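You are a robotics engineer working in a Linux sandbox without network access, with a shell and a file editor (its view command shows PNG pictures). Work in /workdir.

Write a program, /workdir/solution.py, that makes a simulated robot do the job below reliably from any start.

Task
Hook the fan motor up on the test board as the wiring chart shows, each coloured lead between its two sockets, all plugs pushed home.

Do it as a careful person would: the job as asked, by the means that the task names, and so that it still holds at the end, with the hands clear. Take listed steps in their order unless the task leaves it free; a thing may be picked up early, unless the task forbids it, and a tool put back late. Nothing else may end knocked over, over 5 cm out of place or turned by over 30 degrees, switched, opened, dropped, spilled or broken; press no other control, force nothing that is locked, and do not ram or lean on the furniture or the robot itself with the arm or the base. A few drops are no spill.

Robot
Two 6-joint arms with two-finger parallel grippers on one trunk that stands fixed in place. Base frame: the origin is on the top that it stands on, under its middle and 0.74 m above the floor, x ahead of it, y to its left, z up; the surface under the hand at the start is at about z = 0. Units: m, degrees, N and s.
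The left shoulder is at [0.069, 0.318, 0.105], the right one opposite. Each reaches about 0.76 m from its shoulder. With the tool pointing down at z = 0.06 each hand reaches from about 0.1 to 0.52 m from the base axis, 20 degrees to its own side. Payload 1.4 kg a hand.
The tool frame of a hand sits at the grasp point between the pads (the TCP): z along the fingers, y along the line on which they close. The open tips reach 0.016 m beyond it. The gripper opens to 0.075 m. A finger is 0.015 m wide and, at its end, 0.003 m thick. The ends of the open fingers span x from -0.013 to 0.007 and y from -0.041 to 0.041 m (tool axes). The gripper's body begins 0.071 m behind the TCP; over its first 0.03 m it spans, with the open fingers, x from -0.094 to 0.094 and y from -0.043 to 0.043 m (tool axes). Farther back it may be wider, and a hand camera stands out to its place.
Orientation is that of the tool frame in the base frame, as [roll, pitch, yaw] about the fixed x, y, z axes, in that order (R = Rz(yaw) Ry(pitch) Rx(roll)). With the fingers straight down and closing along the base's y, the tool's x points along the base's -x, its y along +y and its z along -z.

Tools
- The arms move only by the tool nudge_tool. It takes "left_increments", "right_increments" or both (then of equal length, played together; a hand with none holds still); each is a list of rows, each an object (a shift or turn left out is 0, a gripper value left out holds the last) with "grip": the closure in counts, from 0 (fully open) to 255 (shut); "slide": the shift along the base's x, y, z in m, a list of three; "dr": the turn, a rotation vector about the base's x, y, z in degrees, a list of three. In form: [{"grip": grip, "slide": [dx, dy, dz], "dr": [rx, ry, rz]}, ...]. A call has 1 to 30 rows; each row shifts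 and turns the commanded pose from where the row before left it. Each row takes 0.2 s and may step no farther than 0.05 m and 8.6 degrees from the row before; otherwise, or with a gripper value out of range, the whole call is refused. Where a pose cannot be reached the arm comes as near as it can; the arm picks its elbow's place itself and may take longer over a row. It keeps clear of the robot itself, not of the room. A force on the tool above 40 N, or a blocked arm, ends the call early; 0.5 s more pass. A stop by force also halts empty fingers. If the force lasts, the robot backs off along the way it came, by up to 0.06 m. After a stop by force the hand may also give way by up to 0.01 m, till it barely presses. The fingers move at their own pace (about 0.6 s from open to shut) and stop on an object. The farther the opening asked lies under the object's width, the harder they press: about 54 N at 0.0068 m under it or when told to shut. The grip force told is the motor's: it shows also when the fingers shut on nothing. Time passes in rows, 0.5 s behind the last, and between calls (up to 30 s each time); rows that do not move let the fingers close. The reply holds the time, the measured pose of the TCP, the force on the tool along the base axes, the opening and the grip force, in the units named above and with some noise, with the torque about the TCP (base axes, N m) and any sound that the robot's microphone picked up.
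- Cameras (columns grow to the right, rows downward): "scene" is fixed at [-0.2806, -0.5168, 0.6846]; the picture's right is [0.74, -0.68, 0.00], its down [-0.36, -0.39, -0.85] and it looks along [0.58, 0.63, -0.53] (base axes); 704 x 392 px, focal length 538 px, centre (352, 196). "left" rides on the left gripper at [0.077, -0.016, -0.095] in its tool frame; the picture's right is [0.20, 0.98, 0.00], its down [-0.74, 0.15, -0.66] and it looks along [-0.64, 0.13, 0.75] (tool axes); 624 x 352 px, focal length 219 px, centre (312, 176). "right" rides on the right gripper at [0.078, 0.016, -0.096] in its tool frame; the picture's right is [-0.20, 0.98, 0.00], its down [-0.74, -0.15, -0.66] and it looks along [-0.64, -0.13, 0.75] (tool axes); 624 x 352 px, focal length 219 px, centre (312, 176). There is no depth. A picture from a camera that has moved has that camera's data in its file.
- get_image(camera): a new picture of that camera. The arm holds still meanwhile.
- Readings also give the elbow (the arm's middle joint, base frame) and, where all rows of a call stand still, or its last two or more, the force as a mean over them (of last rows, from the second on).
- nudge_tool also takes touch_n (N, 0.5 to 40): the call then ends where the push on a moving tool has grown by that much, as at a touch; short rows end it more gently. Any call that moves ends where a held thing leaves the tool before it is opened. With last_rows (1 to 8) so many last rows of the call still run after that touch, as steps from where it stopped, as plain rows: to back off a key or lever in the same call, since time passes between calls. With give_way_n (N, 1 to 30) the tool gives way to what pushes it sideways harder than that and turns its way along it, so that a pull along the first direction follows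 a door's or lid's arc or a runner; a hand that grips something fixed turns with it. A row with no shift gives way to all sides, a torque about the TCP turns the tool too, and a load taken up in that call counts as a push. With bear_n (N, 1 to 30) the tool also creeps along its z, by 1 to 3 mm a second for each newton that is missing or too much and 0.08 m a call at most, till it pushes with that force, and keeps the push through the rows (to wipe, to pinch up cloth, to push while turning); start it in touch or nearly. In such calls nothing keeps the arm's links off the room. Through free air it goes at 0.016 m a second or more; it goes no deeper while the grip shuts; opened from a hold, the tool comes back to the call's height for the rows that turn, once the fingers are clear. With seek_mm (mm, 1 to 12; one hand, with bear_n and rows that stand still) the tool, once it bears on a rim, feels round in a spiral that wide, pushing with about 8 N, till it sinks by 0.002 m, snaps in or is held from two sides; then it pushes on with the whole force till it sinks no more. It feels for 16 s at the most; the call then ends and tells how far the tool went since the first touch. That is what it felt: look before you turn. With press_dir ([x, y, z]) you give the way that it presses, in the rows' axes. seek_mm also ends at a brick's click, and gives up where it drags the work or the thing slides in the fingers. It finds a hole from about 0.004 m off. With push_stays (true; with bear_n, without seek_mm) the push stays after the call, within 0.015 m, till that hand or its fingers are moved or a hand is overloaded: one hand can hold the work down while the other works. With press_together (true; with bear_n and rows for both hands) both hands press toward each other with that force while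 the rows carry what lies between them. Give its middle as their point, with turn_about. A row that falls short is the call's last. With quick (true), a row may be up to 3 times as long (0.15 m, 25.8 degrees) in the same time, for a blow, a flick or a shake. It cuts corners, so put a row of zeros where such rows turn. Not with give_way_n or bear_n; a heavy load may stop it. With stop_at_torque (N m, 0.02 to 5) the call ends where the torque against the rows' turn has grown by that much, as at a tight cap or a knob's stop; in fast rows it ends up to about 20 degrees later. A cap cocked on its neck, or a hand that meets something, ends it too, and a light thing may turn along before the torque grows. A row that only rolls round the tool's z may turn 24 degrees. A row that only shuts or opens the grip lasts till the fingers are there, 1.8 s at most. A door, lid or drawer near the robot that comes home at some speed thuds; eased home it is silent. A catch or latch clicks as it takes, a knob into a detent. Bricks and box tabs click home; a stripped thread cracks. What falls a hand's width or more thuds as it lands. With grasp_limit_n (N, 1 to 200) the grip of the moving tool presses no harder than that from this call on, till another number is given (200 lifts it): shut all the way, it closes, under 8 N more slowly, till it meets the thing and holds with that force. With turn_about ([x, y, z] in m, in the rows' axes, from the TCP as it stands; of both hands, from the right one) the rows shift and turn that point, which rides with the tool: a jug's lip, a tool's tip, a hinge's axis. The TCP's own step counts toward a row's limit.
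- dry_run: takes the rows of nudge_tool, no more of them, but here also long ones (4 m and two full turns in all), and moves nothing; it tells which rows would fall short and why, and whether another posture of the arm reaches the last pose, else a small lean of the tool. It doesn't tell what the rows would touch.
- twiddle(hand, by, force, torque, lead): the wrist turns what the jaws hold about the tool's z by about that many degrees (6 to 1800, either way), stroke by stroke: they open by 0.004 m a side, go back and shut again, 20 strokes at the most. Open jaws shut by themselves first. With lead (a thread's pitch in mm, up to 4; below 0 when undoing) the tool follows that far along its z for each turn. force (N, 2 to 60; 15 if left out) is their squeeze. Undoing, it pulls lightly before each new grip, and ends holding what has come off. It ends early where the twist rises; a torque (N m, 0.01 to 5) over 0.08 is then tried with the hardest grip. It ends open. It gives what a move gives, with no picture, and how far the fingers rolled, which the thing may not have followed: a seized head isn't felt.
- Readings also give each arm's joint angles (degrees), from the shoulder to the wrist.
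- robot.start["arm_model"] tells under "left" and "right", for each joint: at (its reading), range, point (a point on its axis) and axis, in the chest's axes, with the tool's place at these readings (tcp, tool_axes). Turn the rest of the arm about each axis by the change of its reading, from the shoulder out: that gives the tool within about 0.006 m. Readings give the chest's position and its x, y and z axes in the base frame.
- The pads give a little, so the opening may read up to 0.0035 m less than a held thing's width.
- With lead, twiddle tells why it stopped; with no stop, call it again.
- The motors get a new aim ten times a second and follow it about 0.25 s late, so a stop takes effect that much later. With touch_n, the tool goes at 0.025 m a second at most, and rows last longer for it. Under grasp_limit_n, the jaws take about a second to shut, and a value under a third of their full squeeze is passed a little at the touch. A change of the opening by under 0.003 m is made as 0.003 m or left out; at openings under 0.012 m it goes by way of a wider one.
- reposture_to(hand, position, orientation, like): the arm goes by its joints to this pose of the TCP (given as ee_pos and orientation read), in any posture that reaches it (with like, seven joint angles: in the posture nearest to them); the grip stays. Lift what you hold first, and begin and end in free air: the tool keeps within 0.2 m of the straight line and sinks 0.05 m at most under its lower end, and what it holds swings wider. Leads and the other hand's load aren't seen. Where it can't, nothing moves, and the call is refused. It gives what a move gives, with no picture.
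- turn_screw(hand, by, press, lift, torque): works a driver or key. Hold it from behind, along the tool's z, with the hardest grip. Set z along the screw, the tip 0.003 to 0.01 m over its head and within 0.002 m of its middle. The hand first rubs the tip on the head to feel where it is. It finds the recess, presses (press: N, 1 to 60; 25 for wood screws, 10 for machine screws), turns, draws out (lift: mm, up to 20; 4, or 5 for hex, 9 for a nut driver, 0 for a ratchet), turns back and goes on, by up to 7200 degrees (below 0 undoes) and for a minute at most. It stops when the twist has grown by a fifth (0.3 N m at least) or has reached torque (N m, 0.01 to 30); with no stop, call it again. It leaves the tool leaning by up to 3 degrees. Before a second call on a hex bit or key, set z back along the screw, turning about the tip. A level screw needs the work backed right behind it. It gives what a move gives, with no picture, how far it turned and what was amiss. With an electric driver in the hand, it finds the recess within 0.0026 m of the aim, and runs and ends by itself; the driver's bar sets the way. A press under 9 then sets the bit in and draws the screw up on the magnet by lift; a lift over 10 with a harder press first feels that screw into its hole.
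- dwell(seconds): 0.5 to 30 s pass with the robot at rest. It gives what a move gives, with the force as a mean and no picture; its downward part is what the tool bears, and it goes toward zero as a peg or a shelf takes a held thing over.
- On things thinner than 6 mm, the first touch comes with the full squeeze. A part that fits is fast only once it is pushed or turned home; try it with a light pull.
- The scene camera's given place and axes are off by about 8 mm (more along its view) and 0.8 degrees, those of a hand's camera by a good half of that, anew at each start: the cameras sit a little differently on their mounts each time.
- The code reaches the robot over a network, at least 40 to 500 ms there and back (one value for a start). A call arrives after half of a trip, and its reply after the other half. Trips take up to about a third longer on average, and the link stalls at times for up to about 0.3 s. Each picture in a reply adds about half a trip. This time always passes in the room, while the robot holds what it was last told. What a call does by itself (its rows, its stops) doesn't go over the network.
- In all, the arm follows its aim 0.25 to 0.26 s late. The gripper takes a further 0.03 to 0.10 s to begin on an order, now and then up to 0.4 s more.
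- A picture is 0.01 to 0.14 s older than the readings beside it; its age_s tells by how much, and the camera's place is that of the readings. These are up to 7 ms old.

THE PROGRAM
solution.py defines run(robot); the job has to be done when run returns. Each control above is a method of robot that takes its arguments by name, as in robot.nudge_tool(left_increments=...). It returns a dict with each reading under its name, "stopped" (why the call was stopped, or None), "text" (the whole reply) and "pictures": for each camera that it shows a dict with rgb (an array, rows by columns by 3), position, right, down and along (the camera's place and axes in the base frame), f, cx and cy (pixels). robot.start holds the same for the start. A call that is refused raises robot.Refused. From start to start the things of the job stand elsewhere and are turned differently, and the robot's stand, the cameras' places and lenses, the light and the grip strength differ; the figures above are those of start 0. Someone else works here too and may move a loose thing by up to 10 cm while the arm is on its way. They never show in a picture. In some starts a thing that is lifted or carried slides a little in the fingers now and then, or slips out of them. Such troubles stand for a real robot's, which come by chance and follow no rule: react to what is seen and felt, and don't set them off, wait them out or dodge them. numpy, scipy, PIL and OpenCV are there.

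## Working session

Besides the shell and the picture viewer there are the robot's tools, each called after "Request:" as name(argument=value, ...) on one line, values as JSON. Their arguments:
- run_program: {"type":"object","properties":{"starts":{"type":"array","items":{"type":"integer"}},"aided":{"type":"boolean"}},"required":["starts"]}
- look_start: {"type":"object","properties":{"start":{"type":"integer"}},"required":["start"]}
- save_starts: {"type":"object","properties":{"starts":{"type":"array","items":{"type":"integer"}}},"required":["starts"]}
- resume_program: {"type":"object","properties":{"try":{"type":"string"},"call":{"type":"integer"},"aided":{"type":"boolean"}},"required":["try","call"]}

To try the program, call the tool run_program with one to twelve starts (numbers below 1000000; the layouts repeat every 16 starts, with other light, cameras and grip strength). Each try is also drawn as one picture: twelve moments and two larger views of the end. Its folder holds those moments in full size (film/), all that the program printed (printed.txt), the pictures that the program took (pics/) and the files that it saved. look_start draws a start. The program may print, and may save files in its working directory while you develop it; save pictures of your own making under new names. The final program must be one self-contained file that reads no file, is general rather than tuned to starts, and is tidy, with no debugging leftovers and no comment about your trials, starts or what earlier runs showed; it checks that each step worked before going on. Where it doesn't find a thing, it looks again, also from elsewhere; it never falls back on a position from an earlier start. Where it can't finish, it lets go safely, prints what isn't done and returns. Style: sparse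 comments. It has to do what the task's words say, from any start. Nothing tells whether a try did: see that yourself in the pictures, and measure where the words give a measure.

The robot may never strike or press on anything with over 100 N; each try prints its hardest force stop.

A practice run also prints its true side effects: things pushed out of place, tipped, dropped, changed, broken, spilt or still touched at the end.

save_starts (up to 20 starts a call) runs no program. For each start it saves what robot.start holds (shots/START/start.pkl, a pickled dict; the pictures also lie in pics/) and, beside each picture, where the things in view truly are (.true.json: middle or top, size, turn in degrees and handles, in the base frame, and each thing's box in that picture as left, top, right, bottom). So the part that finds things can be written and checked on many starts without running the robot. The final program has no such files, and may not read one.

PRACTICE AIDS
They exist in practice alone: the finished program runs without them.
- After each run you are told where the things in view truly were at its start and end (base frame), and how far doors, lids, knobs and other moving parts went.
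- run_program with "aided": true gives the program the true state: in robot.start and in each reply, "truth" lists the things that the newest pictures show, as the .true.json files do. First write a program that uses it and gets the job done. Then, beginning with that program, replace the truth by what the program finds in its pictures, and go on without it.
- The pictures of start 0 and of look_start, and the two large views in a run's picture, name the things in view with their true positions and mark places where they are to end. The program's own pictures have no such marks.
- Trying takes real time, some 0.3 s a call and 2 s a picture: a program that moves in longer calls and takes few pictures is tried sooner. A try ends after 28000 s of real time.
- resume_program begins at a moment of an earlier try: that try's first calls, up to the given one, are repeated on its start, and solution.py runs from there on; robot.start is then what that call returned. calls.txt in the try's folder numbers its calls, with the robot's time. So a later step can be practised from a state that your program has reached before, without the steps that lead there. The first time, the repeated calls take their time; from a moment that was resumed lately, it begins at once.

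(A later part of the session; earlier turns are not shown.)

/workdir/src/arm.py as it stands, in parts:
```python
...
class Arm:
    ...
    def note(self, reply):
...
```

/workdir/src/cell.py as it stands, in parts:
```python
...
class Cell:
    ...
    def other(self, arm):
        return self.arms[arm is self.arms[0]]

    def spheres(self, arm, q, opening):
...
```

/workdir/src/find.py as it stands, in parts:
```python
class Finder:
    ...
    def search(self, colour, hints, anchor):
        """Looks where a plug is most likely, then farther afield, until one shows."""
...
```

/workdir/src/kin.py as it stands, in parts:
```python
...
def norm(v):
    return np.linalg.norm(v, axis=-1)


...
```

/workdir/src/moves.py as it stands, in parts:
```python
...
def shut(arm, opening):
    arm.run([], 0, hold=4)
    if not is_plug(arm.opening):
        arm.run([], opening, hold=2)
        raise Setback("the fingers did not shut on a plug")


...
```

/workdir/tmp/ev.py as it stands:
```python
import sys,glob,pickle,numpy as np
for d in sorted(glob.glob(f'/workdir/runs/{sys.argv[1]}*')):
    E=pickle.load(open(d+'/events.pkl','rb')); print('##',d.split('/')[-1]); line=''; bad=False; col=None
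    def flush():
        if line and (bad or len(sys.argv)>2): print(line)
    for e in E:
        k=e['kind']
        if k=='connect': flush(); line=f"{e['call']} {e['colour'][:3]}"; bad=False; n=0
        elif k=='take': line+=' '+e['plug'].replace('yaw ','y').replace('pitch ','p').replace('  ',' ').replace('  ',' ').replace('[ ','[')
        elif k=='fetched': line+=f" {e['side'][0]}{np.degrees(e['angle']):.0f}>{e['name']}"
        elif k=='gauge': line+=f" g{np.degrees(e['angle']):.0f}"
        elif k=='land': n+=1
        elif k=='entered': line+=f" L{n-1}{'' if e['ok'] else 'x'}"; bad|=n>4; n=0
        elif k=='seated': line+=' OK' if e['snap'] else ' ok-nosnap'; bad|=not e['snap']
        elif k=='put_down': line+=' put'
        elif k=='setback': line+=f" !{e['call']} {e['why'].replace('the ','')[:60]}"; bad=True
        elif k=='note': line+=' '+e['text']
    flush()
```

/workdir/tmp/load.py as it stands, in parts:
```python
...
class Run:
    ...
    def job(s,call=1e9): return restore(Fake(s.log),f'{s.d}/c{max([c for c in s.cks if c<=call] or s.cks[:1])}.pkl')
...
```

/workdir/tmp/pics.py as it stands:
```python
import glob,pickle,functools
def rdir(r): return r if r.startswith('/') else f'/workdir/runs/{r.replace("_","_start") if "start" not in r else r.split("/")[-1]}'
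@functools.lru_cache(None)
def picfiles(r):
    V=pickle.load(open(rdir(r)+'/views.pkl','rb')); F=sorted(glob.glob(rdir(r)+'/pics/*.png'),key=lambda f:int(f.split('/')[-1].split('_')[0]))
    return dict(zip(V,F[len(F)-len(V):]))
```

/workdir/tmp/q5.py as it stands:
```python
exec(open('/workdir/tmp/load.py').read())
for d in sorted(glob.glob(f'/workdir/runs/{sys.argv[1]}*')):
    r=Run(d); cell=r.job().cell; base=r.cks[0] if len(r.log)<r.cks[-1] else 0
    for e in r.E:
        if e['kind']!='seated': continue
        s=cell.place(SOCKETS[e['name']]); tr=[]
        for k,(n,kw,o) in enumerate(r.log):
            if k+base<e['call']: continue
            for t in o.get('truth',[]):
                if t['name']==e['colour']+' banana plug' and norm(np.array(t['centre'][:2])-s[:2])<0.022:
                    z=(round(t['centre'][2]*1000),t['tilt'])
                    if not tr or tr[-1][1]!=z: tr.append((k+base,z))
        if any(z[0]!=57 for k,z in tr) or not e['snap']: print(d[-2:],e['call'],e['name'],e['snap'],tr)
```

```bash
cd /workdir && cp -r src old/src_v5; python3 tmp/q5.py 025 | cut -c1-260; grep -h "pop" runs/025*/say.txt | grep -v pull/ | cut -c1-150
```

```text
00 175 2 True [(175, (57, 1)), (178, (57, 0)), (179, (57, 1)), (220, (57, 0)), (221, (60, 1)), (223, (100, 0)), (226, (87, 1)), (228, (74, 0)), (229, (73, 0)), (230, (68, 1)), (231, (61, 1)), (232, (57, 0)), (233, (57, 1)), (250, (57, 0)), (269, (57, 1)), (276
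00 233 2 True [(233, (57, 1)), (250, (57, 0)), (269, (57, 1)), (276, (57, 0)), (284, (57, 1)), (286, (57, 0)), (295, (57, 1)), (300, (76, 3)), (301, (97, 1)), (302, (349, 54)), (305, (89, 1)), (307, (74, 1)), (308, (68, 0)), (309, (61, 1)), (310, (57, 1)), (33
00 311 2 True [(311, (57, 1)), (331, (57, 0)), (334, (58, 0)), (336, (98, 1)), (339, (93, 0)), (340, (91, 1)), (341, (74, 0)), (343, (74, 1)), (344, (64, 1)), (345, (57, 0)), (346, (57, 1)), (360, (57, 0)), (368, (57, 1)), (370, (57, 0)), (378, (57, 1)), (422,
00 400 1 True [(400, (57, 0)), (419, (57, 1)), (422, (69, 1)), (424, (99, 0)), (427, (90, 0)), (429, (74, 1)), (430, (69, 1)), (431, (61, 1)), (432, (57, 1)), (433, (57, 0))]
01 118 2 True [(118, (57, 1)), (119, (57, 0)), (136, (57, 1)), (140, (57, 0)), (164, (59, 1)), (165, (78, 3)), (166, (97, 0)), (170, (93, 1)), (172, (74, 1)), (173, (68, 1)), (174, (62, 1)), (175, (59, 1)), (176, (59, 2)), (179, (59, 1)), (180, (60, 1)), (181,
01 211 2 True [(211, (57, 1)), (225, (59, 1)), (231, (64, 1)), (234, (64, 0)), (239, (64, 1)), (283, (64, 2)), (286, (64, 4)), (287, (64, 3)), (354, (64, 4)), (356, (63, 3))]
02 92 HI False [(92, (65, 4)), (96, (98, 1)), (97, (70, 1)), (98, (73, 4)), (99, (88, 2)), (100, (74, 2)), (105, (74, 1)), (106, (74, 2)), (108, (73, 2)), (110, (74, 2)), (116, (74, 3)), (120, (68, 3)), (121, (63, 3)), (122, (60, 2)), (123, (57, 1)), (145, (57
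02 228 1 False [(228, (59, 1)), (230, (60, 1)), (232, (99, 0)), (233, (74, 1)), (234, (74, 2)), (235, (94, 2)), (236, (73, 1)), (237, (68, 2)), (238, (62, 2)), (239, (60, 2)), (240, (59, 1)), (241, (59, 0)), (244, (101, 1)), (245, (74, 0)), (246, (74, 1)), (24
02 240 1 False [(240, (59, 1)), (241, (59, 0)), (244, (101, 1)), (245, (74, 0)), (246, (74, 1)), (247, (94, 1)), (248, (69, 0)), (249, (62, 0)), (250, (59, 0)), (252, (58, 0)), (254, (59, 0)), (255, (68, 0)), (257, (102, 1)), (258, (74, 1)), (260, (96, 0)), (2
02 252 1 False [(252, (58, 0)), (254, (59, 0)), (255, (68, 0)), (257, (102, 1)), (258, (74, 1)), (260, (96, 0)), (261, (74, 1)), (262, (74, 0)), (266, (74, 1)), (267, (74, 2)), (269, (79, 1)), (270, (92, 3)), (279, (162, 4)), (280, (92, 4)), (282, (73, 4)), (2
02 286 1 False [(286, (59, 1)), (289, (61, 1)), (291, (98, 1)), (292, (74, 1)), (293, (74, 2)), (294, (94, 0)), (295, (69, 1)), (296, (62, 1)), (297, (60, 1)), (298, (59, 1)), (301, (61, 1)), (303, (100, 0)), (304, (74, 1)), (306, (94, 0)), (307, (69, 1)), (30
02 298 1 False [(298, (59, 1)), (301, (61, 1)), (303, (100, 0)), (304, (74, 1)), (306, (94, 0)), (307, (69, 1)), (308, (62, 1)), (309, (58, 1)), (310, (57, 1)), (323, (57, 0)), (505, (57, 1)), (507, (57, 0)), (571, (57, 1)), (622, (57, 0))]
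02 364 N True [(364, (57, 1)), (391, (100, 1)), (394, (89, 2)), (396, (74, 2)), (397, (69, 1)), (398, (62, 1)), (399, (61, 1)), (400, (57, 1)), (416, (57, 0)), (534, (57, 1)), (557, (57, 0))]
03 184 1 False [(184, (60, 1)), (188, (100, 0)), (189, (74, 0)), (190, (74, 1)), (191, (87, 1)), (192, (74, 0)), (193, (67, 1)), (194, (62, 1)), (195, (61, 1)), (196, (57, 1)), (223, (100, 0)), (227, (88, 0)), (229, (74, 1)), (230, (69, 0)), (231, (63, 1)), (2
03 197 1 True [(197, (57, 1)), (223, (100, 0)), (227, (88, 0)), (229, (74, 1)), (230, (69, 0)), (231, (63, 1)), (232, (61, 1)), (233, (59, 1)), (235, (60, 1)), (237, (102, 1)), (238, (74, 2)), (239, (73, 4)), (240, (88, 3)), (241, (74, 2)), (243, (73, 2)), (24
03 233 1 False [(233, (59, 1)), (235, (60, 1)), (237, (102, 1)), (238, (74, 2)), (239, (73, 4)), (240, (88, 3)), (241, (74, 2)), (243, (73, 2)), (244, (68, 3)), (245, (62, 3)), (246, (61, 2)), (247, (59, 2)), (251, (101, 0)), (252, (74, 1)), (253, (73, 3)), (2
03 247 1 False [(247, (59, 2)), (251, (101, 0)), (252, (74, 1)), (253, (73, 3)), (254, (91, 1)), (255, (73, 1)), (256, (68, 2)), (257, (61, 2)), (258, (60, 1)), (259, (59, 1)), (261, (60, 1)), (264, (105, 1)), (265, (74, 0)), (266, (74, 1)), (267, (97, 1)), (2
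03 260 1 False [(260, (59, 1)), (261, (60, 1)), (264, (105, 1)), (265, (74, 0)), (266, (74, 1)), (267, (97, 1)), (268, (74, 0)), (269, (74, 1)), (274, (74, 2)), (275, (74, 0)), (276, (79, 1)), (277, (94, 2)), (345, (87, 2)), (347, (74, 2)), (348, (73, 2)), (34
03 352 1 False [(352, (58, 1)), (353, (58, 2)), (354, (59, 2)), (356, (96, 2)), (357, (74, 2)), (359, (95, 2)), (360, (70, 3)), (361, (63, 3)), (362, (62, 3)), (363, (59, 1)), (364, (59, 2)), (365, (60, 2)), (367, (100, 1)), (368, (74, 2)), (370, (98, 1)), (37
03 363 1 False [(363, (59, 1)), (364, (59, 2)), (365, (60, 2)), (367, (100, 1)), (368, (74, 2)), (370, (98, 1)), (371, (69, 2)), (372, (61, 2)), (373, (60, 2)), (374, (59, 1)), (375, (58, 2)), (376, (59, 1)), (385, (60, 1)), (386, (61, 1)), (388, (103, 0)), (3
03 376 1 True [(376, (59, 1)), (385, (60, 1)), (386, (61, 1)), (388, (103, 0)), (391, (90, 1)), (393, (74, 1)), (394, (69, 0)), (395, (62, 0)), (396, (59, 0)), (397, (59, 1)), (399, (60, 1)), (401, (102, 1)), (402, (74, 1)), (403, (74, 2)), (404, (94, 1)), (40
03 397 1 False [(397, (59, 1)), (399, (60, 1)), (401, (102, 1)), (402, (74, 1)), (403, (74, 2)), (404, (94, 1)), (405, (71, 1)), (406, (62, 2)), (407, (59, 1)), (409, (60, 1)), (412, (100, 0)), (413, (74, 2)), (414, (73, 4)), (415, (93, 1)), (416, (69, 2)), (4
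03 408 1 False [(408, (59, 1)), (409, (60, 1)), (412, (100, 0)), (413, (74, 2)), (414, (73, 4)), (415, (93, 1)), (416, (69, 2)), (417, (61, 1)), (418, (59, 1)), (420, (58, 1)), (421, (59, 1)), (422, (60, 1)), (424, (102, 0)), (425, (74, 1)), (427, (97, 1)), (4
03 420 1 False [(420, (58, 1)), (421, (59, 1)), (422, (60, 1)), (424, (102, 0)), (425, (74, 1)), (427, (97, 1)), (428, (74, 1)), (431, (74, 0)), (434, (74, 1)), (436, (82, 2)), (437, (101, 0))]
03 434 1 False [(434, (74, 1)), (436, (82, 2)), (437, (101, 0))]
04 128 2 False [(128, (59, 1)), (132, (98, 2)), (133, (74, 3)), (134, (74, 2)), (135, (95, 2)), (136, (73, 3)), (137, (67, 3)), (138, (64, 3)), (139, (63, 3)), (140, (59, 1)), (144, (102, 1)), (145, (74, 1)), (147, (95, 1)), (148, (73, 1)), (149, (65, 1)), (15
04 140 2 False [(140, (59, 1)), (144, (102, 1)), (145, (74, 1)), (147, (95, 1)), (148, (73, 1)), (149, (65, 1)), (150, (59, 1)), (152, (58, 1)), (154, (59, 1)), (157, (103, 1)), (158, (74, 1)), (159, (74, 2)), (160, (99, 1)), (161, (72, 2)), (162, (61, 2)), (1
04 153 2 False [(153, (58, 1)), (154, (59, 1)), (157, (103, 1)), (158, (74, 1)), (159, (74, 2)), (160, (99, 1)), (161, (72, 2)), (162, (61, 2)), (163, (58, 2)), (164, (57, 1)), (178, (57, 0)), (217, (57, 1)), (241, (57, 0)), (291, (57, 1)), (469, (57, 0))]
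04 218 1 True [(218, (57, 1)), (237, (57, 0)), (238, (57, 1)), (241, (60, 1)), (243, (103, 0)), (247, (84, 2)), (249, (74, 1)), (250, (74, 0)), (252, (69, 1)), (253, (62, 1)), (254, (57, 0)), (255, (57, 1)), (278, (59, 1)), (280, (102, 1)), (283, (87, 2)), (28
04 255 1 True [(255, (57, 1)), (278, (59, 1)), (280, (102, 1)), (283, (87, 2)), (285, (74, 1)), (286, (68, 1)), (287, (62, 1)), (288, (57, 1)), (289, (57, 0))]
04 358 N True [(358, (57, 1)), (360, (57, 0)), (387, (57, 1)), (390, (60, 1)), (392, (100, 0)), (395, (92, 2)), (397, (74, 2)), (398, (69, 1)), (399, (62, 1)), (400, (57, 1)), (403, (57, 0))]
04 482 RUN False []
04 493 RUN False []
04 507 RUN False []
05 146 2 True [(146, (57, 1)), (166, (58, 1)), (167, (80, 5)), (168, (97, 0)), (171, (181, 8)), (172, (90, 0)), (174, (74, 0)), (175, (68, 1)), (176, (62, 1)), (177, (57, 1)), (178, (57, 0)), (190, (57, 1)), (196, (57, 0)), (492, (57, 1)), (664, (57, 0))]
05 204 MID False [(204, (59, 1)), (206, (60, 1)), (207, (73, 1)), (208, (96, 1)), (209, (97, 1)), (210, (74, 0)), (211, (73, 5)), (212, (94, 2)), (213, (69, 2)), (214, (61, 1)), (215, (57, 1)), (218, (57, 0)), (274, (57, 1)), (278, (57, 0)), (300, (57, 1)), (3
05 268 LOW False [(268, (58, 1)), (269, (59, 1)), (270, (60, 1)), (271, (86, 6)), (272, (98, 0)), (273, (75, 0)), (274, (73, 13)), (275, (95, 13)), (276, (73, 14)), (279, (73, 15)), (280, (73, 14)), (281, (73, 15)), (282, (73, 14)), (283, (73, 15)), (284, (73,
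05 300 LOW False [(300, (70, 29)), (302, (81, 27)), (303, (100, 29)), (304, (70, 30)), (306, (97, 29)), (307, (71, 30)), (308, (70, 30)), (310, (68, 39)), (311, (57, 70)), (312, (61, 70)), (313, (73, 69)), (314, (101, 66)), (315, (105, 71)), (316, (72, 73)), (
05 311 LOW False [(311, (57, 70)), (312, (61, 70)), (313, (73, 69)), (314, (101, 66)), (315, (105, 71)), (316, (72, 73)), (317, (79, 71)), (318, (104, 71)), (319, (73, 73)), (326, (57, 81)), (327, (63, 80)), (328, (92, 73)), (329, (104, 79)), (355, (177, 3)), 
05 325 LOW False [(326, (57, 81)), (327, (63, 80)), (328, (92, 73)), (329, (104, 79)), (355, (177, 3)), (356, (82, 4)), (358, (73, 10)), (359, (73, 12)), (361, (73, 16)), (363, (72, 21)), (365, (71, 26)), (367, (70, 31)), (368, (68, 40)), (369, (62, 58)), (370
05 370 LOW False [(370, (56, 73)), (371, (60, 72)), (372, (68, 72)), (373, (93, 70)), (374, (108, 74)), (375, (73, 75)), (376, (76, 74)), (377, (103, 74)), (378, (73, 75)), (382, (57, 79)), (383, (68, 76)), (384, (93, 73)), (385, (108, 77)), (387, (74, 78)), (
05 381 LOW False [(382, (57, 79)), (383, (68, 76)), (384, (93, 73)), (385, (108, 77)), (387, (74, 78)), (388, (100, 77)), (389, (73, 78)), (394, (57, 88)), (395, (66, 85)), (396, (87, 82)), (397, (106, 86)), (398, (75, 87)), (399, (80, 85)), (400, (106, 86)), 
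05 393 LOW False [(394, (57, 88)), (395, (66, 85)), (396, (87, 82)), (397, (106, 86)), (398, (75, 87)), (399, (80, 85)), (400, (106, 86)), (401, (74, 87)), (409, (67, 89)), (410, (89, 85)), (411, (109, 89)), (436, (86, 1)), (438, (74, 2)), (439, (74, 1)), (440
05 407 LOW False [(409, (67, 89)), (410, (89, 85)), (411, (109, 89)), (436, (86, 1)), (438, (74, 2)), (439, (74, 1)), (440, (68, 1)), (441, (61, 0)), (442, (58, 0)), (443, (57, 1)), (444, (58, 0)), (445, (59, 0))]
05 444 LOW True [(444, (58, 0)), (445, (59, 0))]
05 536 A True [(536, (57, 0)), (567, (57, 1)), (570, (82, 5)), (571, (98, 1)), (574, (90, 2)), (754, (57, 0)), (804, (57, 1))]
05 658 IN False [(658, (59, 1)), (660, (60, 1)), (661, (74, 3)), (662, (98, 0)), (663, (74, 1)), (664, (73, 5)), (665, (94, 2)), (666, (74, 3)), (667, (73, 3)), (669, (73, 4)), (670, (73, 3)), (673, (73, 4)), (674, (70, 3)), (675, (63, 3)), (676, (62, 3)), (67
06 113 2 False [(113, (59, 1)), (114, (59, 2)), (117, (100, 1)), (118, (74, 0)), (119, (74, 2)), (120, (95, 1)), (121, (69, 0)), (122, (62, 0)), (123, (59, 0)), (124, (59, 2)), (125, (59, 1)), (126, (59, 2)), (127, (80, 4)), (128, (99, 1)), (129, (74, 0)), (13
06 124 2 False [(124, (59, 2)), (125, (59, 1)), (126, (59, 2)), (127, (80, 4)), (128, (99, 1)), (129, (74, 0)), (130, (74, 2)), (131, (91, 0)), (132, (69, 0)), (133, (61, 0)), (134, (59, 0)), (135, (59, 1)), (136, (58, 1)), (138, (59, 1)), (140, (102, 1)), (14
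06 136 2 False [(136, (58, 1)), (138, (59, 1)), (140, (102, 1)), (141, (74, 2)), (142, (74, 3)), (143, (97, 2)), (144, (74, 2)), (146, (74, 1)), (148, (74, 2)), (149, (74, 1)), (150, (74, 2)), (151, (74, 1)), (152, (87, 1)), (153, (103, 2)), (162, (97, 1)), (1
06 150 2 False [(150, (74, 2)), (151, (74, 1)), (152, (87, 1)), (153, (103, 2)), (162, (97, 1)), (164, (74, 1)), (165, (73, 0)), (166, (64, 0)), (167, (60, 0)), (168, (59, 0)), (169, (59, 1)), (171, (59, 2)), (173, (98, 1)), (174, (74, 0)), (175, (74, 1)), (17
06 169 2 False [(169, (59, 1)), (171, (59, 2)), (173, (98, 1)), (174, (74, 0)), (175, (74, 1)), (176, (93, 1)), (177, (69, 0)), (178, (61, 0)), (179, (59, 0)), (180, (59, 2)), (184, (100, 1)), (185, (74, 0)), (186, (74, 3)), (187, (95, 0)), (188, (69, 0)), (18
06 180 2 False [(180, (59, 2)), (184, (100, 1)), (185, (74, 0)), (186, (74, 3)), (187, (95, 0)), (188, (69, 0)), (189, (61, 1)), (190, (59, 0)), (191, (59, 2)), (193, (59, 1)), (194, (59, 2)), (196, (101, 1)), (197, (74, 2)), (198, (74, 4)), (199, (99, 1)), (2
06 192 2 False [(192, (59, 2)), (193, (59, 1)), (194, (59, 2)), (196, (101, 1)), (197, (74, 2)), (198, (74, 4)), (199, (99, 1)), (200, (72, 2)), (201, (62, 2)), (202, (60, 1)), (203, (59, 1)), (205, (58, 1)), (206, (57, 1)), (208, (57, 0)), (222, (58, 0)), (22
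06 207 2 True [(207, (57, 1)), (208, (57, 0)), (222, (58, 0)), (227, (58, 1)), (268, (60, 1)), (269, (97, 4)), (270, (105, 1)), (273, (89, 2)), (274, (88, 2)), (275, (74, 2)), (276, (74, 1)), (278, (73, 2)), (279, (68, 2)), (280, (61, 2)), (281, (59, 1)), (284
06 282 2 False [(282, (59, 1)), (284, (61, 1)), (285, (96, 5)), (286, (102, 1)), (287, (74, 2)), (289, (98, 2)), (290, (69, 3)), (291, (63, 3)), (292, (62, 3)), (293, (59, 1)), (295, (60, 1)), (296, (93, 5)), (297, (103, 0)), (298, (74, 1)), (300, (95, 1)), (3
06 293 2 False [(293, (59, 1)), (295, (60, 1)), (296, (93, 5)), (297, (103, 0)), (298, (74, 1)), (300, (95, 1)), (301, (69, 2)), (302, (62, 2)), (303, (59, 1)), (305, (58, 1)), (306, (58, 0)), (307, (60, 1)), (308, (93, 6)), (309, (106, 0)), (310, (74, 1)), (3
06 305 2 False [(305, (58, 1)), (306, (58, 0)), (307, (60, 1)), (308, (93, 6)), (309, (106, 0)), (310, (74, 1)), (312, (99, 1)), (313, (70, 1)), (314, (61, 0)), (315, (59, 0)), (316, (59, 1)), (317, (58, 1)), (319, (59, 1)), (443, (60, 1)), (677, (60, 0))]
06 319 2 True [(319, (59, 1)), (443, (60, 1)), (677, (60, 0))]
06 400 1 True [(400, (55, 77)), (400, (57, 0)), (401, (55, 77)), (401, (57, 0)), (402, (55, 76)), (402, (57, 0)), (403, (55, 76)), (403, (57, 0)), (404, (55, 76)), (404, (57, 0)), (405, (55, 76)), (405, (57, 0)), (406, (55, 76)), (406, (57, 0)), (407, (55, 76)
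06 437 1 False [(437, (59, 1)), (439, (60, 1)), (440, (82, 3)), (441, (103, 2)), (442, (74, 0)), (443, (74, 2)), (444, (92, 0)), (445, (73, 1)), (446, (67, 1)), (447, (60, 1)), (448, (59, 0)), (450, (59, 1)), (451, (60, 1)), (452, (81, 3)), (453, (104, 2)), (4
06 449 1 False [(449, (59, 0)), (450, (59, 1)), (451, (60, 1)), (452, (81, 3)), (453, (104, 2)), (454, (74, 1)), (456, (96, 1)), (457, (69, 1)), (458, (61, 1)), (459, (59, 1)), (460, (59, 0)), (461, (58, 1)), (462, (59, 1)), (463, (60, 1)), (464, (77, 3)), (46
06 461 1 False [(461, (58, 1)), (462, (59, 1)), (463, (60, 1)), (464, (77, 3)), (465, (105, 4)), (466, (105, 2)), (467, (74, 1)), (468, (74, 2)), (469, (100, 2)), (470, (72, 1)), (471, (62, 2)), (472, (60, 2)), (473, (59, 1)), (475, (57, 1)), (476, (60, 1)), (
06 476 1 True [(476, (60, 1)), (477, (59, 1)), (478, (60, 1)), (506, (61, 2))]
06 640 RUN False []
06 651 RUN False []
06 664 RUN False []
06 678 RUN False []
06 698 RUN False []
06 709 RUN False []
06 721 RUN False []
08 62 3 True [(62, (57, 1)), (65, (57, 0)), (66, (57, 1)), (86, (58, 1)), (87, (81, 3)), (88, (99, 1)), (93, (90, 0)), (95, (74, 1)), (96, (73, 1)), (97, (64, 2)), (98, (57, 1)), (102, (57, 0))]
08 197 MID False [(197, (59, 1)), (200, (79, 2)), (201, (102, 0)), (203, (73, 5)), (204, (90, 2)), (205, (74, 1)), (206, (74, 2)), (208, (74, 3)), (209, (74, 2)), (210, (73, 2)), (211, (74, 2)), (214, (74, 3)), (215, (69, 2)), (216, (62, 2)), (217, (60, 1)), (
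08 218 MID False [(218, (59, 1)), (221, (60, 1)), (222, (95, 5)), (223, (101, 0)), (224, (74, 0)), (225, (74, 2)), (226, (95, 1)), (227, (70, 2)), (228, (61, 2)), (229, (60, 2)), (230, (59, 1)), (231, (58, 1)), (232, (59, 1)), (234, (61, 1)), (235, (95, 6)), (
08 231 MID False [(231, (58, 1)), (232, (59, 1)), (234, (61, 1)), (235, (95, 6)), (236, (104, 1)), (237, (74, 0)), (238, (73, 3)), (239, (96, 0)), (240, (70, 1)), (241, (61, 1)), (242, (60, 0)), (243, (59, 1)), (244, (58, 1)), (287, (59, 1))]
08 246 MID True [(246, (58, 1)), (287, (59, 1))]
08 336 N True [(336, (57, 1)), (358, (58, 1)), (359, (79, 3)), (360, (98, 1)), (363, (92, 1)), (365, (74, 1)), (366, (68, 1)), (367, (61, 1)), (368, (57, 0)), (369, (57, 1)), (392, (58, 1)), (393, (80, 3)), (394, (99, 1)), (399, (74, 1)), (400, (68, 0)), (401,
08 369 N True [(369, (57, 1)), (392, (58, 1)), (393, (80, 3)), (394, (99, 1)), (399, (74, 1)), (400, (68, 0)), (401, (61, 1)), (402, (57, 0)), (403, (57, 2)), (405, (57, 1)), (416, (57, 0)), (519, (57, 1)), (521, (57, 0)), (524, (57, 1)), (544, (57, 0))]
08 483 RUN False []
08 690 B False []
13 275 1 True [(275, (57, 1)), (295, (57, 0)), (322, (57, 1)), (325, (64, 1)), (327, (99, 1)), (332, (91, 2)), (334, (74, 2)), (335, (69, 2)), (336, (61, 2)), (337, (59, 1)), (338, (58, 1)), (339, (59, 1)), (340, (60, 1)), (341, (76, 3)), (342, (100, 1)), (343
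13 338 1 False [(338, (58, 1)), (339, (59, 1)), (340, (60, 1)), (341, (76, 3)), (342, (100, 1)), (343, (74, 1)), (344, (73, 3)), (345, (91, 1)), (346, (70, 1)), (347, (61, 1)), (348, (59, 1)), (349, (57, 0)), (350, (57, 1)), (366, (57, 0)), (384, (57, 1)), (39
99 117 2 True [(117, (57, 1)), (136, (57, 0)), (170, (57, 1)), (174, (57, 0)), (175, (58, 0)), (177, (99, 1)), (181, (91, 2)), (183, (74, 2)), (184, (68, 2)), (185, (62, 2)), (186, (58, 1)), (187, (57, 1)), (200, (57, 0)), (264, (57, 1)), (593, (57, 0)), (594,
99 299 LOW False [(299, (59, 0)), (302, (81, 3)), (303, (104, 1)), (304, (74, 1)), (305, (73, 4)), (306, (95, 4)), (307, (70, 4)), (308, (66, 5)), (310, (60, 1)), (313, (61, 1)), (315, (102, 0)), (316, (74, 1)), (317, (74, 2)), (318, (97, 2)), (319, (74, 3)), 
99 310 LOW False [(310, (60, 1)), (313, (61, 1)), (315, (102, 0)), (316, (74, 1)), (317, (74, 2)), (318, (97, 2)), (319, (74, 3)), (320, (73, 3)), (321, (70, 3)), (322, (64, 3)), (324, (60, 1)), (325, (59, 0)), (329, (103, 1)), (330, (74, 1)), (332, (97, 0)), 
99 325 LOW False [(325, (59, 0)), (329, (103, 1)), (330, (74, 1)), (332, (97, 0)), (333, (74, 1)), (335, (74, 0)), (336, (74, 1)), (338, (74, 0)), (339, (74, 1)), (340, (74, 0)), (341, (87, 2)), (342, (106, 0)), (349, (88, 2)), (351, (74, 2)), (352, (70, 2)), 
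99 339 LOW False [(339, (74, 1)), (340, (74, 0)), (341, (87, 2)), (342, (106, 0)), (349, (88, 2)), (351, (74, 2)), (352, (70, 2)), (353, (63, 2)), (354, (61, 2)), (355, (59, 1)), (359, (102, 1)), (360, (74, 1)), (361, (74, 2)), (362, (91, 2)), (363, (75, 1)), 
99 355 LOW False [(355, (59, 1)), (359, (102, 1)), (360, (74, 1)), (361, (74, 2)), (362, (91, 2)), (363, (75, 1)), (364, (68, 1)), (365, (62, 1)), (366, (61, 1)), (367, (59, 1)), (371, (101, 1)), (372, (74, 0)), (373, (74, 3)), (374, (89, 1)), (375, (73, 1)), 
99 367 LOW False [(367, (59, 1)), (371, (101, 1)), (372, (74, 0)), (373, (74, 3)), (374, (89, 1)), (375, (73, 1)), (376, (67, 1)), (377, (62, 1)), (378, (59, 1)), (380, (58, 1)), (383, (61, 1)), (385, (102, 1)), (386, (73, 1)), (387, (74, 2)), (388, (92, 1)), 
99 380 LOW False [(380, (58, 1)), (383, (61, 1)), (385, (102, 1)), (386, (73, 1)), (387, (74, 2)), (388, (92, 1)), (389, (73, 1)), (390, (62, 0)), (391, (60, 0)), (392, (59, 1)), (393, (59, 0)), (394, (58, 1)), (395, (57, 1)), (396, (58, 1)), (502, (58, 0))]
99 396 LOW True [(396, (58, 1)), (502, (58, 0))]
99 421 N True [(421, (57, 1)), (444, (58, 1)), (446, (98, 1)), (449, (88, 1)), (451, (74, 1)), (452, (69, 1)), (453, (62, 1)), (454, (57, 1)), (469, (57, 0)), (522, (57, 1))]
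99 485 COM False [(485, (59, 1)), (489, (100, 0)), (490, (74, 2)), (491, (74, 3)), (492, (96, 2)), (493, (73, 3)), (494, (67, 3)), (495, (63, 3)), (496, (61, 2)), (497, (57, 0)), (498, (57, 1)), (508, (57, 0))]
#507 1199.1 r fetch/park n22 p[  74 -109  153] e[0. 0. 0.] r[0. 0. 0.] F[4.2 0.  4. ] op 0.0229 ['heard: pop', 'stops so far: 2, the hardest at 49 N',
```

```bash
cd /workdir && python3 tmp/ev.py 025 | cut -c1-240 | sed -E 's/ p-?[0-9] s0/ s/; s/fingers did not shut on a plug/MISS/'
```

```text
## 025_start100
55 red [-123 -54 7] y-122 s.94 r81>3 g55 !71 plug did not come upright in fingers put
75 red [52 218 9] y84 p-12 s0.87 r-57>3 g42 !93 plug did not come upright in fingers put
178 yel !197 yellow plug is not where it was
197 yel !213 no way to take yellow plug FREE pull lay[-170  -21] L1 OK
236 yel [-88 -87 8] y143 s.78 r93>MID g-25 !256 plug did not come upright in fingers put
260 yel [-104 -118 6] y-101 s.94 r81>MID g39 !274 plug did not come upright in fingers put
278 yel [-83 -24 7] y-127 s.94 r93>MID !288 right arm stopped: stopped in row 11 (right hand): held thin FREE pull lay[-167   14] L1 OK
314 yel !326 no loose yellow plug in sight FREE pull lay[-170  -21] L2 OK
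403 whi !414 no loose white plug in sight FREE pull lay[-166  -20] L1 OK
650 pur [39 -298 7] y94 s.94 r57>B g25 lay[ -15 -323] L2 !673 right arm stopped: out of reach !675 right arm stopped: stopped in row 1 (right hand): force on t
## 025_start101
121 yel [-74 -90 8] y-167 s.82 l93>MID !141 left arm stopped: stopped in row 11 (left hand): held thing 
144 yel !156 no loose yellow plug in sight FREE pull lay[-155  -88] L1 !176 left arm stopped: out of reach pull SWEEP L3 !193 left arm stopped: out of reach pull SWEEP L3 OK
242 whi [167 256 6] y-90 s.91 l81>1 !251 left arm stopped: stopped in row 11 (left hand): held thing 
## 025_start102
62 red [-170 78 6] y162 s.90 r63>HI g31 L4 ok-nosnap pull SWEEP L11 OK
198 whi [-186 56 6] y-145 s.81 r57>1 g29 lay[-166   53] L1 ok-nosnap pull SWEEP L1 ok-nosnap pull SWEEP L1 ok-nosnap pull SWEEP L1 !267 right arm stopped: stopped in row 4 (right hand): force on t pull g25 lay[-155   87] L1 ok-nosnap p
367 blu !380 no loose blue plug in sight FREE pull lay[-85 301] L1 OK
506 bro !507 right arm stopped: stopped in row 8 (right hand): force on t
## 025_start103
163 whi [194 268 7] y-85 s.88 l57>1 g28 lay[-113  145] L1 ok-nosnap pull SWEEP L1 OK
200 whi !212 no loose white plug in sight FREE pull lay[-166  -17] L1 ok-nosnap pull SWEEP L2 ok-nosnap pull SWEEP L1 ok-nosnap pull SWEEP L1 !274 right arm stopped: stopped in row 3 (right hand): force on t pull !277 white plug did not get
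281 whi [-108 -18 6] y-39 s.85 r87>1 !293 right arm stopped: stopped in row 11 (right hand): held thin
296 whi !299 no way to take white plug
299 whi [-76 33 7] y155 s.80 r93>1 g-8 !320 plug did not come upright in fingers put
324 whi [-102 -163 6] y-81 s.87 r57>1 g24 lay[-166  -17] L1 ok-nosnap pull SWEEP L1 ok-nosnap pull SWEEP L1 OK FREE pull lay[-166  -17] L1 ok-nosnap pull SWEEP L1 ok-nosnap pull SWEEP L1 ok-nosnap pull SWEEP L1 ok-nosnap pull !437 white
507 bla [-107 196 6] y-131 s.77 r93>A g30 lay[ -23 -327] L6 OK
596 bro [81 267 6] y55 s.73 l81>L g-10 !611 plug did not come upright in fingers put
## 025_start104
104 yel [208 -262 8] y61 s.85 r51>2 g23 lay[-137 -118] L1 ok-nosnap pull SWEEP L1 ok-nosnap pull SWEEP L1 ok-nosnap pull SWEEP L1 OK
221 whi !233 no loose white plug in sight FREE pull lay[-156   86] L2 OK
258 whi !270 no loose white plug in sight FREE pull lay[-173  -60] L1 OK
361 blu !371 blue plug is not where it was
371 blu !374 right arm stopped: out of reach
374 blu !383 left arm stopped: out of reach FREE pull lay[-155   84] L1 OK
455 bla [-97 -1 6] y-165 s.72 r93>RUN g24 L1 ok-nosnap pull SWEEP L1 ok-nosnap pull SWEEP L2 ok-nosnap pull SWEEP L1 OK
## 025_start105
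107 yel [172 -295 7] y93 s.86 l93>2 !117 left arm stopped: stopped in row 11 (left hand): held thing 
149 yel !158 no way to take yellow plug FREE pull lay[-155  -88] L1 OK
181 yel [-79 -155 7] y-102 s.91 l-63>MID g1 L2 ok-nosnap pull SWEEP L1 OK
219 whi [183 276 6] y-80 s.90 l81>1 g14 lay[-91 293] L2 !242 left arm stopped: out of reach
245 whi [-13 273 6] y102 s.91 l75>LOW g25 L1 ok-nosnap pull SWEEP L11 ok-nosnap pull SWEEP L1 ok-nosnap pull SWEEP L1 ok-nosnap pull g10 !335 plug did not come upright in fingers put
340 whi [-105 172 6] y-116 s.89 l51>LOW g20 L5 ok-nosnap pull SWEEP L1 ok-nosnap pull SWEEP L1 ok-nosnap pull SWEEP L1 ok-nosnap pull g9 !417 plug did not come upright in fingers put
447 blu [-115 -238 7] y58 s.81 l93>N g17 lay[-66 353] L2 !476 left arm stopped: out of reach
539 bla !545 left arm stopped: out of reach
545 bla !550 left arm stopped: out of reach
550 bla !561 left arm stopped: out of reach FREE pull lay[ -21 -327] L1 OK
634 bro [-14 367 6] y112 s.85 l57>IN g17 L2 ok-nosnap pull SWEEP L5 OK
708 pur [-68 -380 7] y-120 s.94 !715 left arm stopped: out of reach
715 pur [-67 -380 7] y-120 s.94 !722 left arm stopped: out of reach
722 pur [-67 -379 7] y-120 s.95 !729 left arm stopped: out of reach FREE pull lay[ -58 -335] L1 OK
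751 pur !757 left arm stopped: out of reach
757 pur !760 left arm stopped: out of reach
760 pur !767 left arm stopped: out of reach FREE pull lay[  96 -318] L1 OK
## 025_start106
67 red [-69 84 7] y108 s.95 l93>HI g30 L1 !89 left arm stopped: stopped in row 8 (left hand): force on too
92 yel [114 -262 8] y108 s.72 r57>2 g28 lay[-154  -89] L1 ok-nosnap pull SWEEP L1 ok-nosnap pull SWEEP L1 ok-nosnap pull SWEEP L1 ok-nosnap pull g30 lay[-154  -89] L1 ok-nosnap pull SWEEP L1 ok-nosnap pull SWEEP L1 ok-nosnap pull SWEEP
210 yel [-127 -52 6] y-113 s.89 l-51>MID g5 !228 socket MID is out of reach put
232 yel [-139 47 7] y-5 s.86 l87>MID !246 left arm stopped: stopped in row 11 (left hand): held thing  put
250 yel !261 no loose yellow plug in sight FREE pull lay[-155   92] L2 ok-nosnap pull SWEEP L1 ok-nosnap pull SWEEP L1 ok-nosnap pull SWEEP L1 OK
322 yel [-115 96 6] y77 s.87 l63>MID g-25 !341 plug did not come upright in fingers put
403 whi !416 no loose white plug in sight FREE pull lay[-167   51] L1 ok-nosnap pull SWEEP L1 ok-nosnap pull SWEEP L1 ok-nosnap pull SWEEP L1 OK
616 bla [87 -317 6] y-66 s.64 r57>RUN g30 L1 ok-nosnap pull SWEEP L1 ok-nosnap pull SWEEP L1 ok-nosnap pull SWEEP L1 ok-nosnap pull g11 L3 ok-nosnap pull SWEEP L1 ok-nosnap pull SWEEP L1 ok-nosnap pull SWEEP L3 OK
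## 025_start108
65 red !78 no loose red plug in sight FREE pull lay[-185  -98] L1 OK
170 yel [-88 -143 7] y141 s.87 l93>MID g17 L2 ok-nosnap pull SWEEP L6 ok-nosnap pull SWEEP L1 ok-nosnap pull SWEEP L1 OK
249 whi [195 304 7] y-101 s.91 !256 MISS
339 blu !350 no loose blue plug in sight FREE pull lay[-117  277] L1 OK
372 blu !384 no loose blue plug in sight FREE pull lay[-156  262] L1 OK
460 bla [-123 -128 6] y171 s.70 l81>RUN g30 L1 ok-nosnap pull SWEEP L3 OK
581 pur [38 -315 7] y-91 s.93 l-63>AUX g50 !598 plug did not come upright in fingers put
602 pur [-88 -82 7] y-33 s.92 !609 left arm stopped: out of reach
609 pur [-87 -82 7] y-33 s.92 !616 left arm stopped: out of reach FREE pull !629 right arm stopped: out of reach put
634 pur [28 -286 7] y86 s.86 r-45>B g3 !654 socket B is out of reach put
659 pur [-37 -246 6] y27 s.84 l75>B g31 lay[-187 -119] L3 ok-nosnap pull SWEEP L3 OK
710 pur [-125 -201 7] y-100 s.92 l-45>AUX g4 !726 socket AUX is out of reach put
## 025_start110
138 yel [-88 35 9] y-131 s.87 r93>MID g-25 !153 plug did not come upright in fingers put
## 025_start111
64 red [-69 -182 12] y170 s.88 l93>HI g30 L4 OK
95 yel [122 -314 7] y78 s.93 l93>2 g29 lay[-155  -87] L5 !124 left arm stopped: out of reach pull !134 plug does not come out of socket 2
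134 yel !168 no loose yellow plug in sight
168 yel !179 yellow plug is not where it was
179 yel !187 yellow plug is not where it was
187 yel !211 yellow plug is not where it was
211 yel !226 yellow plug is not where it was
226 yel !234 yellow plug is not where it was
234 yel !246 yellow plug is not where it was
332 blu [-54 260 6] y129 s.92 l81>COM g54 !347 plug did not come upright in fingers put
492 pur !494 left arm stopped: out of reach
494 pur !501 left arm stopped: out of reach
501 pur !504 left arm stopped: out of reach
504 pur !511 left arm stopped: out of reach
511 pur !512 left arm stopped: out of reach
512 pur !519 left arm stopped: out of reach
519 pur !526 left arm stopped: out of reach
526 pur !533 left arm stopped: out of reach
## 025_start113
65 red [58 -276 7] y-88 s.93 !76 MISS
76 red [60 -278 7] y-90 s.94 !88 MISS
88 red [65 -277 7] y-89 s.91 l-51>HI g1 L4 OK
132 yel [163 -235 7] y32 s.78 l57>2 g26 lay[-31 270] L1 !160 left arm stopped: out of reach
163 yel [43 215 10] y88 s.79 !173 MISS
173 yel [43 215 8] y88 s.79 !184 MISS
184 yel [42 216 8] y88 s.80 !200 MISS FREE pull lay[-31 270] L1 OK
223 yel [18 220 18] y111 s.74 !233 MISS
233 yel [18 230 7] y109 s.84 !243 MISS
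243 yel [13 228 7] y116 s.81 !253 MISS
278 whi [-94 -92 7] y174 s.87 l93>LOW g-25 !303 plug did not come upright in fingers put
307 whi !310 left arm stopped: out of reach
310 whi !317 left arm stopped: out of reach FREE pull lay[-137  -82] L1 ok-nosnap pull SWEEP L1 OK
367 whi [-139 -41 6] y-136 s.83 l75>LOW g55 !383 plug did not come upright in fingers put
387 whi [-82 196 7] y-137 s.86 !399 MISS
399 whi !404 no way to take white plug
547 bro [27 212 12] y107 s.82 l93>L g16 L1 !571 left arm stopped: out of reach pull SWEEP L4 OK
## 025_start99
120 yel [-97 68 8] y-147 s.84 r87>MID g-13 !142 plug did not come upright in fingers put
146 yel [-114 -21 7] y-62 s.90 r57>MID g36 !159 plug did not come upright in fingers put
163 yel !166 right arm stopped: out of reach FREE pull lay[-167   15] L1 OK
264 whi [-87 145 6] y120 s.79 r81>LOW g21 L5 ok-nosnap pull SWEEP L1 ok-nosnap pull SWEEP L2 ok-nosnap pull SWEEP L1 ok-nosnap pull g23 L1 ok-nosnap pull SWEEP L1 ok-nosnap pull SWEEP L1 ok-nosnap pull SWEEP L1 OK
424 blu !437 no way to take blue plug FREE pull lay[-97 317] L1 OK
458 blu [-17 222 6] y134 s.90 r93>COM g16 L3 ok-nosnap pull SWEEP L1 OK
541 bla !547 right arm stopped: out of reach
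547 bla !552 right arm stopped: out of reach
552 bla !556 right arm stopped: out of reach FREE pull lay[-139 -276] L1 OK
663 bro [-130 45 7] y87 s.91 r-51>L !673 right arm stopped: out of reach put !674 right arm stopped: out of reach put !675 right arm stopped: out of reach put !676 right arm stopped: out of reach put !677 right arm stopped: out of reac
```

```bash
cd /workdir
grep -h -E "out of reach|force on t" runs/025*/say.txt | grep '^#' | sed -E "s/^#[0-9]+ [0-9.]+ [lr] ([a-z_/]+) .*op [0-9.]+( tip\[[^]]*\])? /\1 /; s/row [0-9]+//g; s/[0-9.]+/N/g; s/(left|right)//g; s/hand out of reach, approached as far as the arm can//" | cut -c1-130 | sort | uniq -c | sort -rn | head -24
```

```text
     18 put_down/travel [" :  (: the arm would meet the robot's body; short by N m and N degrees)"]
     13 fetch/travel [' :  (: the arm would meet the other arm; short by N m and N degrees)']
      7 fetch/travel [" :  (: the arm would meet the robot's body; short by N m and N degrees)"]
      6 seat/shove [" :  (: the arm would meet the robot's body; short by N m and N degrees)"]
      3 fetch/take [' :  (: the arm would meet the other arm; short by N m and N degrees)']
      2 seat/shove ['stops so far: N, the hardest at N N', 'stopped in  ( hand): the force on the tool passed its limit at N N (the readin
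      2 seat/shove [" :  (: the arm would meet the robot's body; short by N m and N degrees)", 'heard: snap']
      2 fetch/take [" :  (: the arm would meet the robot's body; short by N m and N degrees)"]
      2 fetch/search/travel [' :  (: the arm would meet the other arm; short by N m and N degrees)']
      1 seat/shove ['heard: snap', 'stops so far: N, the hardest at N N', 'stopped in  ( hand): the force on the tool passed its limit at 
      1 plug_in/lay_out [' :  (: the arm would meet the other arm; short by N m and N degrees)']
      1 pivot/travel [" :  (: the arm would meet the robot's body; short by N m and N degrees)"]
      1 fetch/park ['heard: pop', 'stops so far: N, the hardest at N N', 'stopped in  ( hand): the force on the tool passed its limit at N
      1 connect/plug_in/let_go ['stops so far: N, the hardest at N N', 'stopped in  ( hand): the force on the tool passed its limit at N N
```

```bash
cd /workdir && cat > tmp/q13.py <<'EOF'
exec(open('/workdir/tmp/load.py').read())
import re
for d in sorted(glob.glob(f'/workdir/runs/{sys.argv[1]}*')):
    r=Run(d); cell=r.job().cell; last=None
    say={int(l.split()[0][1:]):l for l in open(r.d+'/say.txt') if l.startswith('#')}
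    for k,(n,kw,o) in enumerate(r.log):
        if 'would meet' not in o.get('text',''): continue
        arm=cell.arms['right_increments' in kw]; oth=cell.other(arm); arm.note(o); oth.note(o); arm.held=None
        if last is not None and abs(last-arm.q).max()<.15: continue
        last=arm.q
        c,rad=cell.spheres(arm,arm.q,arm.opening); c2,r2=cell.spheres(oth,oth.q,oth.opening)
        g=norm(c[:,None]-c2)-rad[:,None]-r2; i,j=np.unravel_index(g.argmin(),g.shape)
        pole=norm(c[:,:2])-rad; m=re.search(r'meet ([^;]*); short by ([0-9.]+)',o['text'])
        print(d[-3:],k,arm.side[0],say.get(k,'a b c ?').split()[3][-12:],m[1][4:9],m[2],'p',(arm.read[0]*1000).round().astype(int),'q',np.degrees(arm.q).round().astype(int),f'| oth {g.min()*1000:.0f} s{i}-{j} | pole {pole.min()*1000:.0f} s{pole.argmin()} z{c[pole.argmin(),2]*1000:.0f}')
EOF
OMP_NUM_THREADS=1 python3 tmp/q13.py 025 | sed -E 's/  +/ /g; s/\[ /[/g'
```

```text
100 673 r seat/shove robot 0.003 p [284 -224 77] q [16 -25 137 40 83 -13] | oth 474 s14-29 | pole 262 s26 z323
101 176 l seat/shove robot 0.006 p [242 215 72] q [21 -23 134 51 80 -23] | oth 339 s13-12 | pole 250 s26 z329
104 374 r earch/travel other 0.026 p [188 214 194] q [66 49 26 83 73 91] | oth 1 s18-31 | pole 124 s25 z303
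104 383 l fetch/travel robot 0.026 p [40 182 91] q [60 -15 134 84 77 71] | oth 319 s22-24 | pole 111 s17 z204
105 242 l seat/shove robot 0.004 p [240 253 76] q [13 -25 134 55 82 -25] | oth 370 s13-12 | pole 260 s26 z329
105 476 l seat/shove robot 0.004 p [235 378 74] q [-25 -26 136 53 82 -26] | oth 480 s30-12 | pole 218 s24 z339
105 545 l fetch/travel other 0.007 p [285 -79 111] q [61 39 54 78 85 -41] | oth 19 s23-8 | pole 146 s25 z318
105 550 l fetch/travel other 0.038 p [256 -112 128] q [66 44 41 84 83 -42] | oth -1 s8-4 | pole 126 s25 z311
105 561 l fetch/travel other 0.015 p [173 -117 89] q [73 38 61 73 75 -39] | oth 19 s23-12 | pole 97 s25 z315
105 715 l fetch/take other 0.003 p [188 -146 62] q [73 40 64 64 76 -49] | oth 12 s23-12 | pole 95 s25 z304
105 757 l fetch/travel other 0.003 p [242 -98 122] q [68 39 52 81 86 -48] | oth 16 s23-12 | pole 116 s25 z321
105 760 l fetch/travel other 0.018 p [251 -106 108] q [62 41 53 80 68 -64] | oth 14 s8-4 | pole 145 s25 z315
105 767 l fetch/travel other 0.039 p [276 -86 110] q [63 39 55 78 83 -47] | oth 23 s23-8 | pole 140 s25 z319
108 609 l fetch/take robot 0.012 p [212 165 33] q [49 -34 153 31 102 14] | oth 300 s7-12 | pole 189 s11 z93
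108 629 r g_in/lay_out other 0.018 p [165 223 434] q [69 12 67 21 46 -97] | oth 76 s6-24 | pole 123 s27 z436
111 124 l seat/shove robot 0.006 p [280 219 73] q [15 -23 136 40 81 -6] | oth 356 s13-8 | pole 257 s26 z327
111 494 l fetch/travel other 0.013 p [349 -52 105] q [61 43 53 79 104 -60] | oth 15 s23-6 | pole 150 s24 z295
113 160 l seat/shove robot 0.003 p [236 162 71] q [37 -26 138 41 90 6] | oth 339 s13-12 | pole 220 s22 z303
113 310 l fetch/travel robot 0.009 p [138 206 74] q [82 -16 136 74 102 -44] | oth 308 s23-29 | pole 81 s23 z203
113 571 l seat/shove robot 0.005 p [247 295 75] q [-4 -29 137 53 76 -33] | oth 463 s13-12 | pole 251 s31 z276
t99 166 r fetch/travel robot 0.022 p [187 -304 87] q [-56 -11 140 78 63 43] | oth 482 s24-25 | pole 230 s24 z358
t99 547 r fetch/travel robot 0.005 p [111 -147 127] q [16 -27 140 79 52 63] | oth 377 s2-28 | pole 164 s18 z254
t99 673 r pivot/travel robot 0.012 p [161 -128 64] q [46 -43 151 37 66 -33] | oth 355 s7-11 | pole 161 s14 z161
```

```bash
cd /workdir && f(){ grep -E "^#($2) " runs/025_start$1/say.txt | sed -E "s/'stops so far[^']*', //; s/the force on the tool passed its limit/FORCE/; s/hand out of reach, approached as far as the arm can//" | cut -c1-${3:-215}; echo; }; f 100 '67[2-5]'; f 102 '26[5-7]'; f 103 '27[3-4]'; f 106 '8[6-9]' 330; f 102 '50[4-7]' 330
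```

```text
#672 1647.4 r seat/shove n2 p[ -10 -160   71] e[32.8 13.  24.5] r[ 3.  -9.2  0.4] F[ 1.7  0.1 17.8] op 0.0119 tip[ -1.5  -0.8 -17.8] ['heard: snap']
#673 1649.6 r seat/shove n11 p[ -11 -159   71] e[0. 0. 0.] r[0. 0. 0.] F[ 1.3 -1.3 16.7] op 0.0119 tip[ -1.9  -0.4 -17.8] ["right : row 7 (row 7: the arm would meet the robot's body; short by 0.003 m and 3.0 degrees
#674 1650.7 r connect/plug_in/let_go n1 p[ -11 -158   68] e[ 0.1  0.6 -2.7] r[-0.6  0.3 -0.3] F[-0.5 -5.6 16.2] op 0.0119 tip[ -2.   -0.3 -20.5] 
#675 1651.8 r connect/plug_in/let_go n0 p[ -12 -158   65] e[0. 0. 0.] r[0. 0. 0.] F[ 0.3 -0.5  1.4] op 0.0259 tip[ -3.3  -0.2 -23.4] ['stopped in row 1 (right hand): FORCE at 44 N (the readings are from after the st

#265 617.0 r seat/shove n11 p[-17  20  75] e[33.6 19.2 33.1] r[  4.6 -10.    0.2] F[ 1.2  0.4 22.4] op 0.0118 tip[ -5.    0.2 -10.2] 
#266 620.0 r seat/shove n11 p[-18  20  74] e[47.4 26.3 44.6] r[  6.4 -13.6   0.3] F[-0.2  0.7 30.9] op 0.0118 tip[ -5.9   0.6 -11.4] 
#267 621.5 r seat/shove n11 p[-9 21 81] e[0. 0. 0.] r[-0. -0.  0.] F[0.5 0.8 2.9] op 0.0118 tip[ 4.8  1.8 -3.9] ['stopped in row 4 (right hand): FORCE at 43 N (the readings are from after the stop); the commanded po

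#273 569.0 r seat/shove n11 p[-7 11 76] e[25.5 32.7 46.1] r[10.  -7.6  0.1] F[ 1.1  0.7 28.7] op 0.0119 tip[ -2.1  -2.9 -13.6] 
#274 570.0 r seat/shove n11 p[-3 14 83] e[0. 0. 0.] r[0. 0. 0.] F[-2.  -1.6  1. ] op 0.0121 tip[ 2.7  2.1 -6.2] ['stopped in row 3 (right hand): FORCE at 40 N (the readings are from after the stop); the commanded po

#86 174.9 l enter/land n7 p[109 -23  82] e[ 4.4 -1.7  8.4] r[-1.1 -1.6 -0. ] F[ 3.5 -4.2  4. ] op 0.0117 tip[-0.1  0.4 -4.6] 
#87 176.0 l seat/shove n2 p[108 -22  81] e[13.2 -7.6 32. ] r[-3.  -4.8  0.2] F[ 2.  -1.5 12.8] op 0.0117 tip[-0.7  0.1 -5.8] 
#88 177.0 l seat/shove n2 p[108 -22  80] e[ 23.9 -13.5  50.3] r[-5.2 -8.4  0.3] F[-2.5  2.  14.5] op 0.0117 tip[-0.9  0.9 -6.8] 
#89 179.1 l seat/shove n11 p[ 96 -21  63] e[0. 0. 0.] r[0. 0. 0.] F[-4.7  4.5 -0.4] op 0.0 tip[-10.1   1.7 -23.5] ['heard: snap', 'stopped in row 8 (left hand): FORCE at 40 N (the readings are from after the stop); the commanded pose is now the measured one']

#504 1193.4 r connect/plug_in/let_go n1 p[108 -64  69] e[1.6 0.7 1.8] r[ 0.1 -0.5 -0.2] F[-0.9 -2.4  4.2] op 0.0118 tip[  1.3   2.  -17.2] ['stops so far: 1, the hardest at 43 N']
#505 1195.2 r connect/plug_in/let_go n0 p[109 -64  69] e[1.8 0.2 2.2] r[ 0.1 -0.6 -0.2] F[ 2. -1.  1.] op 0.0259 tip[  1.6   1.6 -16.8] ['stops so far: 1, the hardest at 43 N']
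#506 1196.7 r connect/plug_in/let_go n3 p[ 82 -75 102] e[ -6.6  -0.5 -10.8] r[ 0.   2.2 -0.6] F[-1.2  0.6 -6.9] op 0.0259 ['stops so far: 1, the hardest at 43 N']
#507 1199.1 r fetch/park n22 p[  74 -109  153] e[0. 0. 0.] r[0. 0. 0.] F[4.2 0.  4. ] op 0.0229 ['heard: pop', 'stopped in row 8 (right hand): FORCE at 49 N (the readings are from after the stop); the commanded pose is now the measured one']
```

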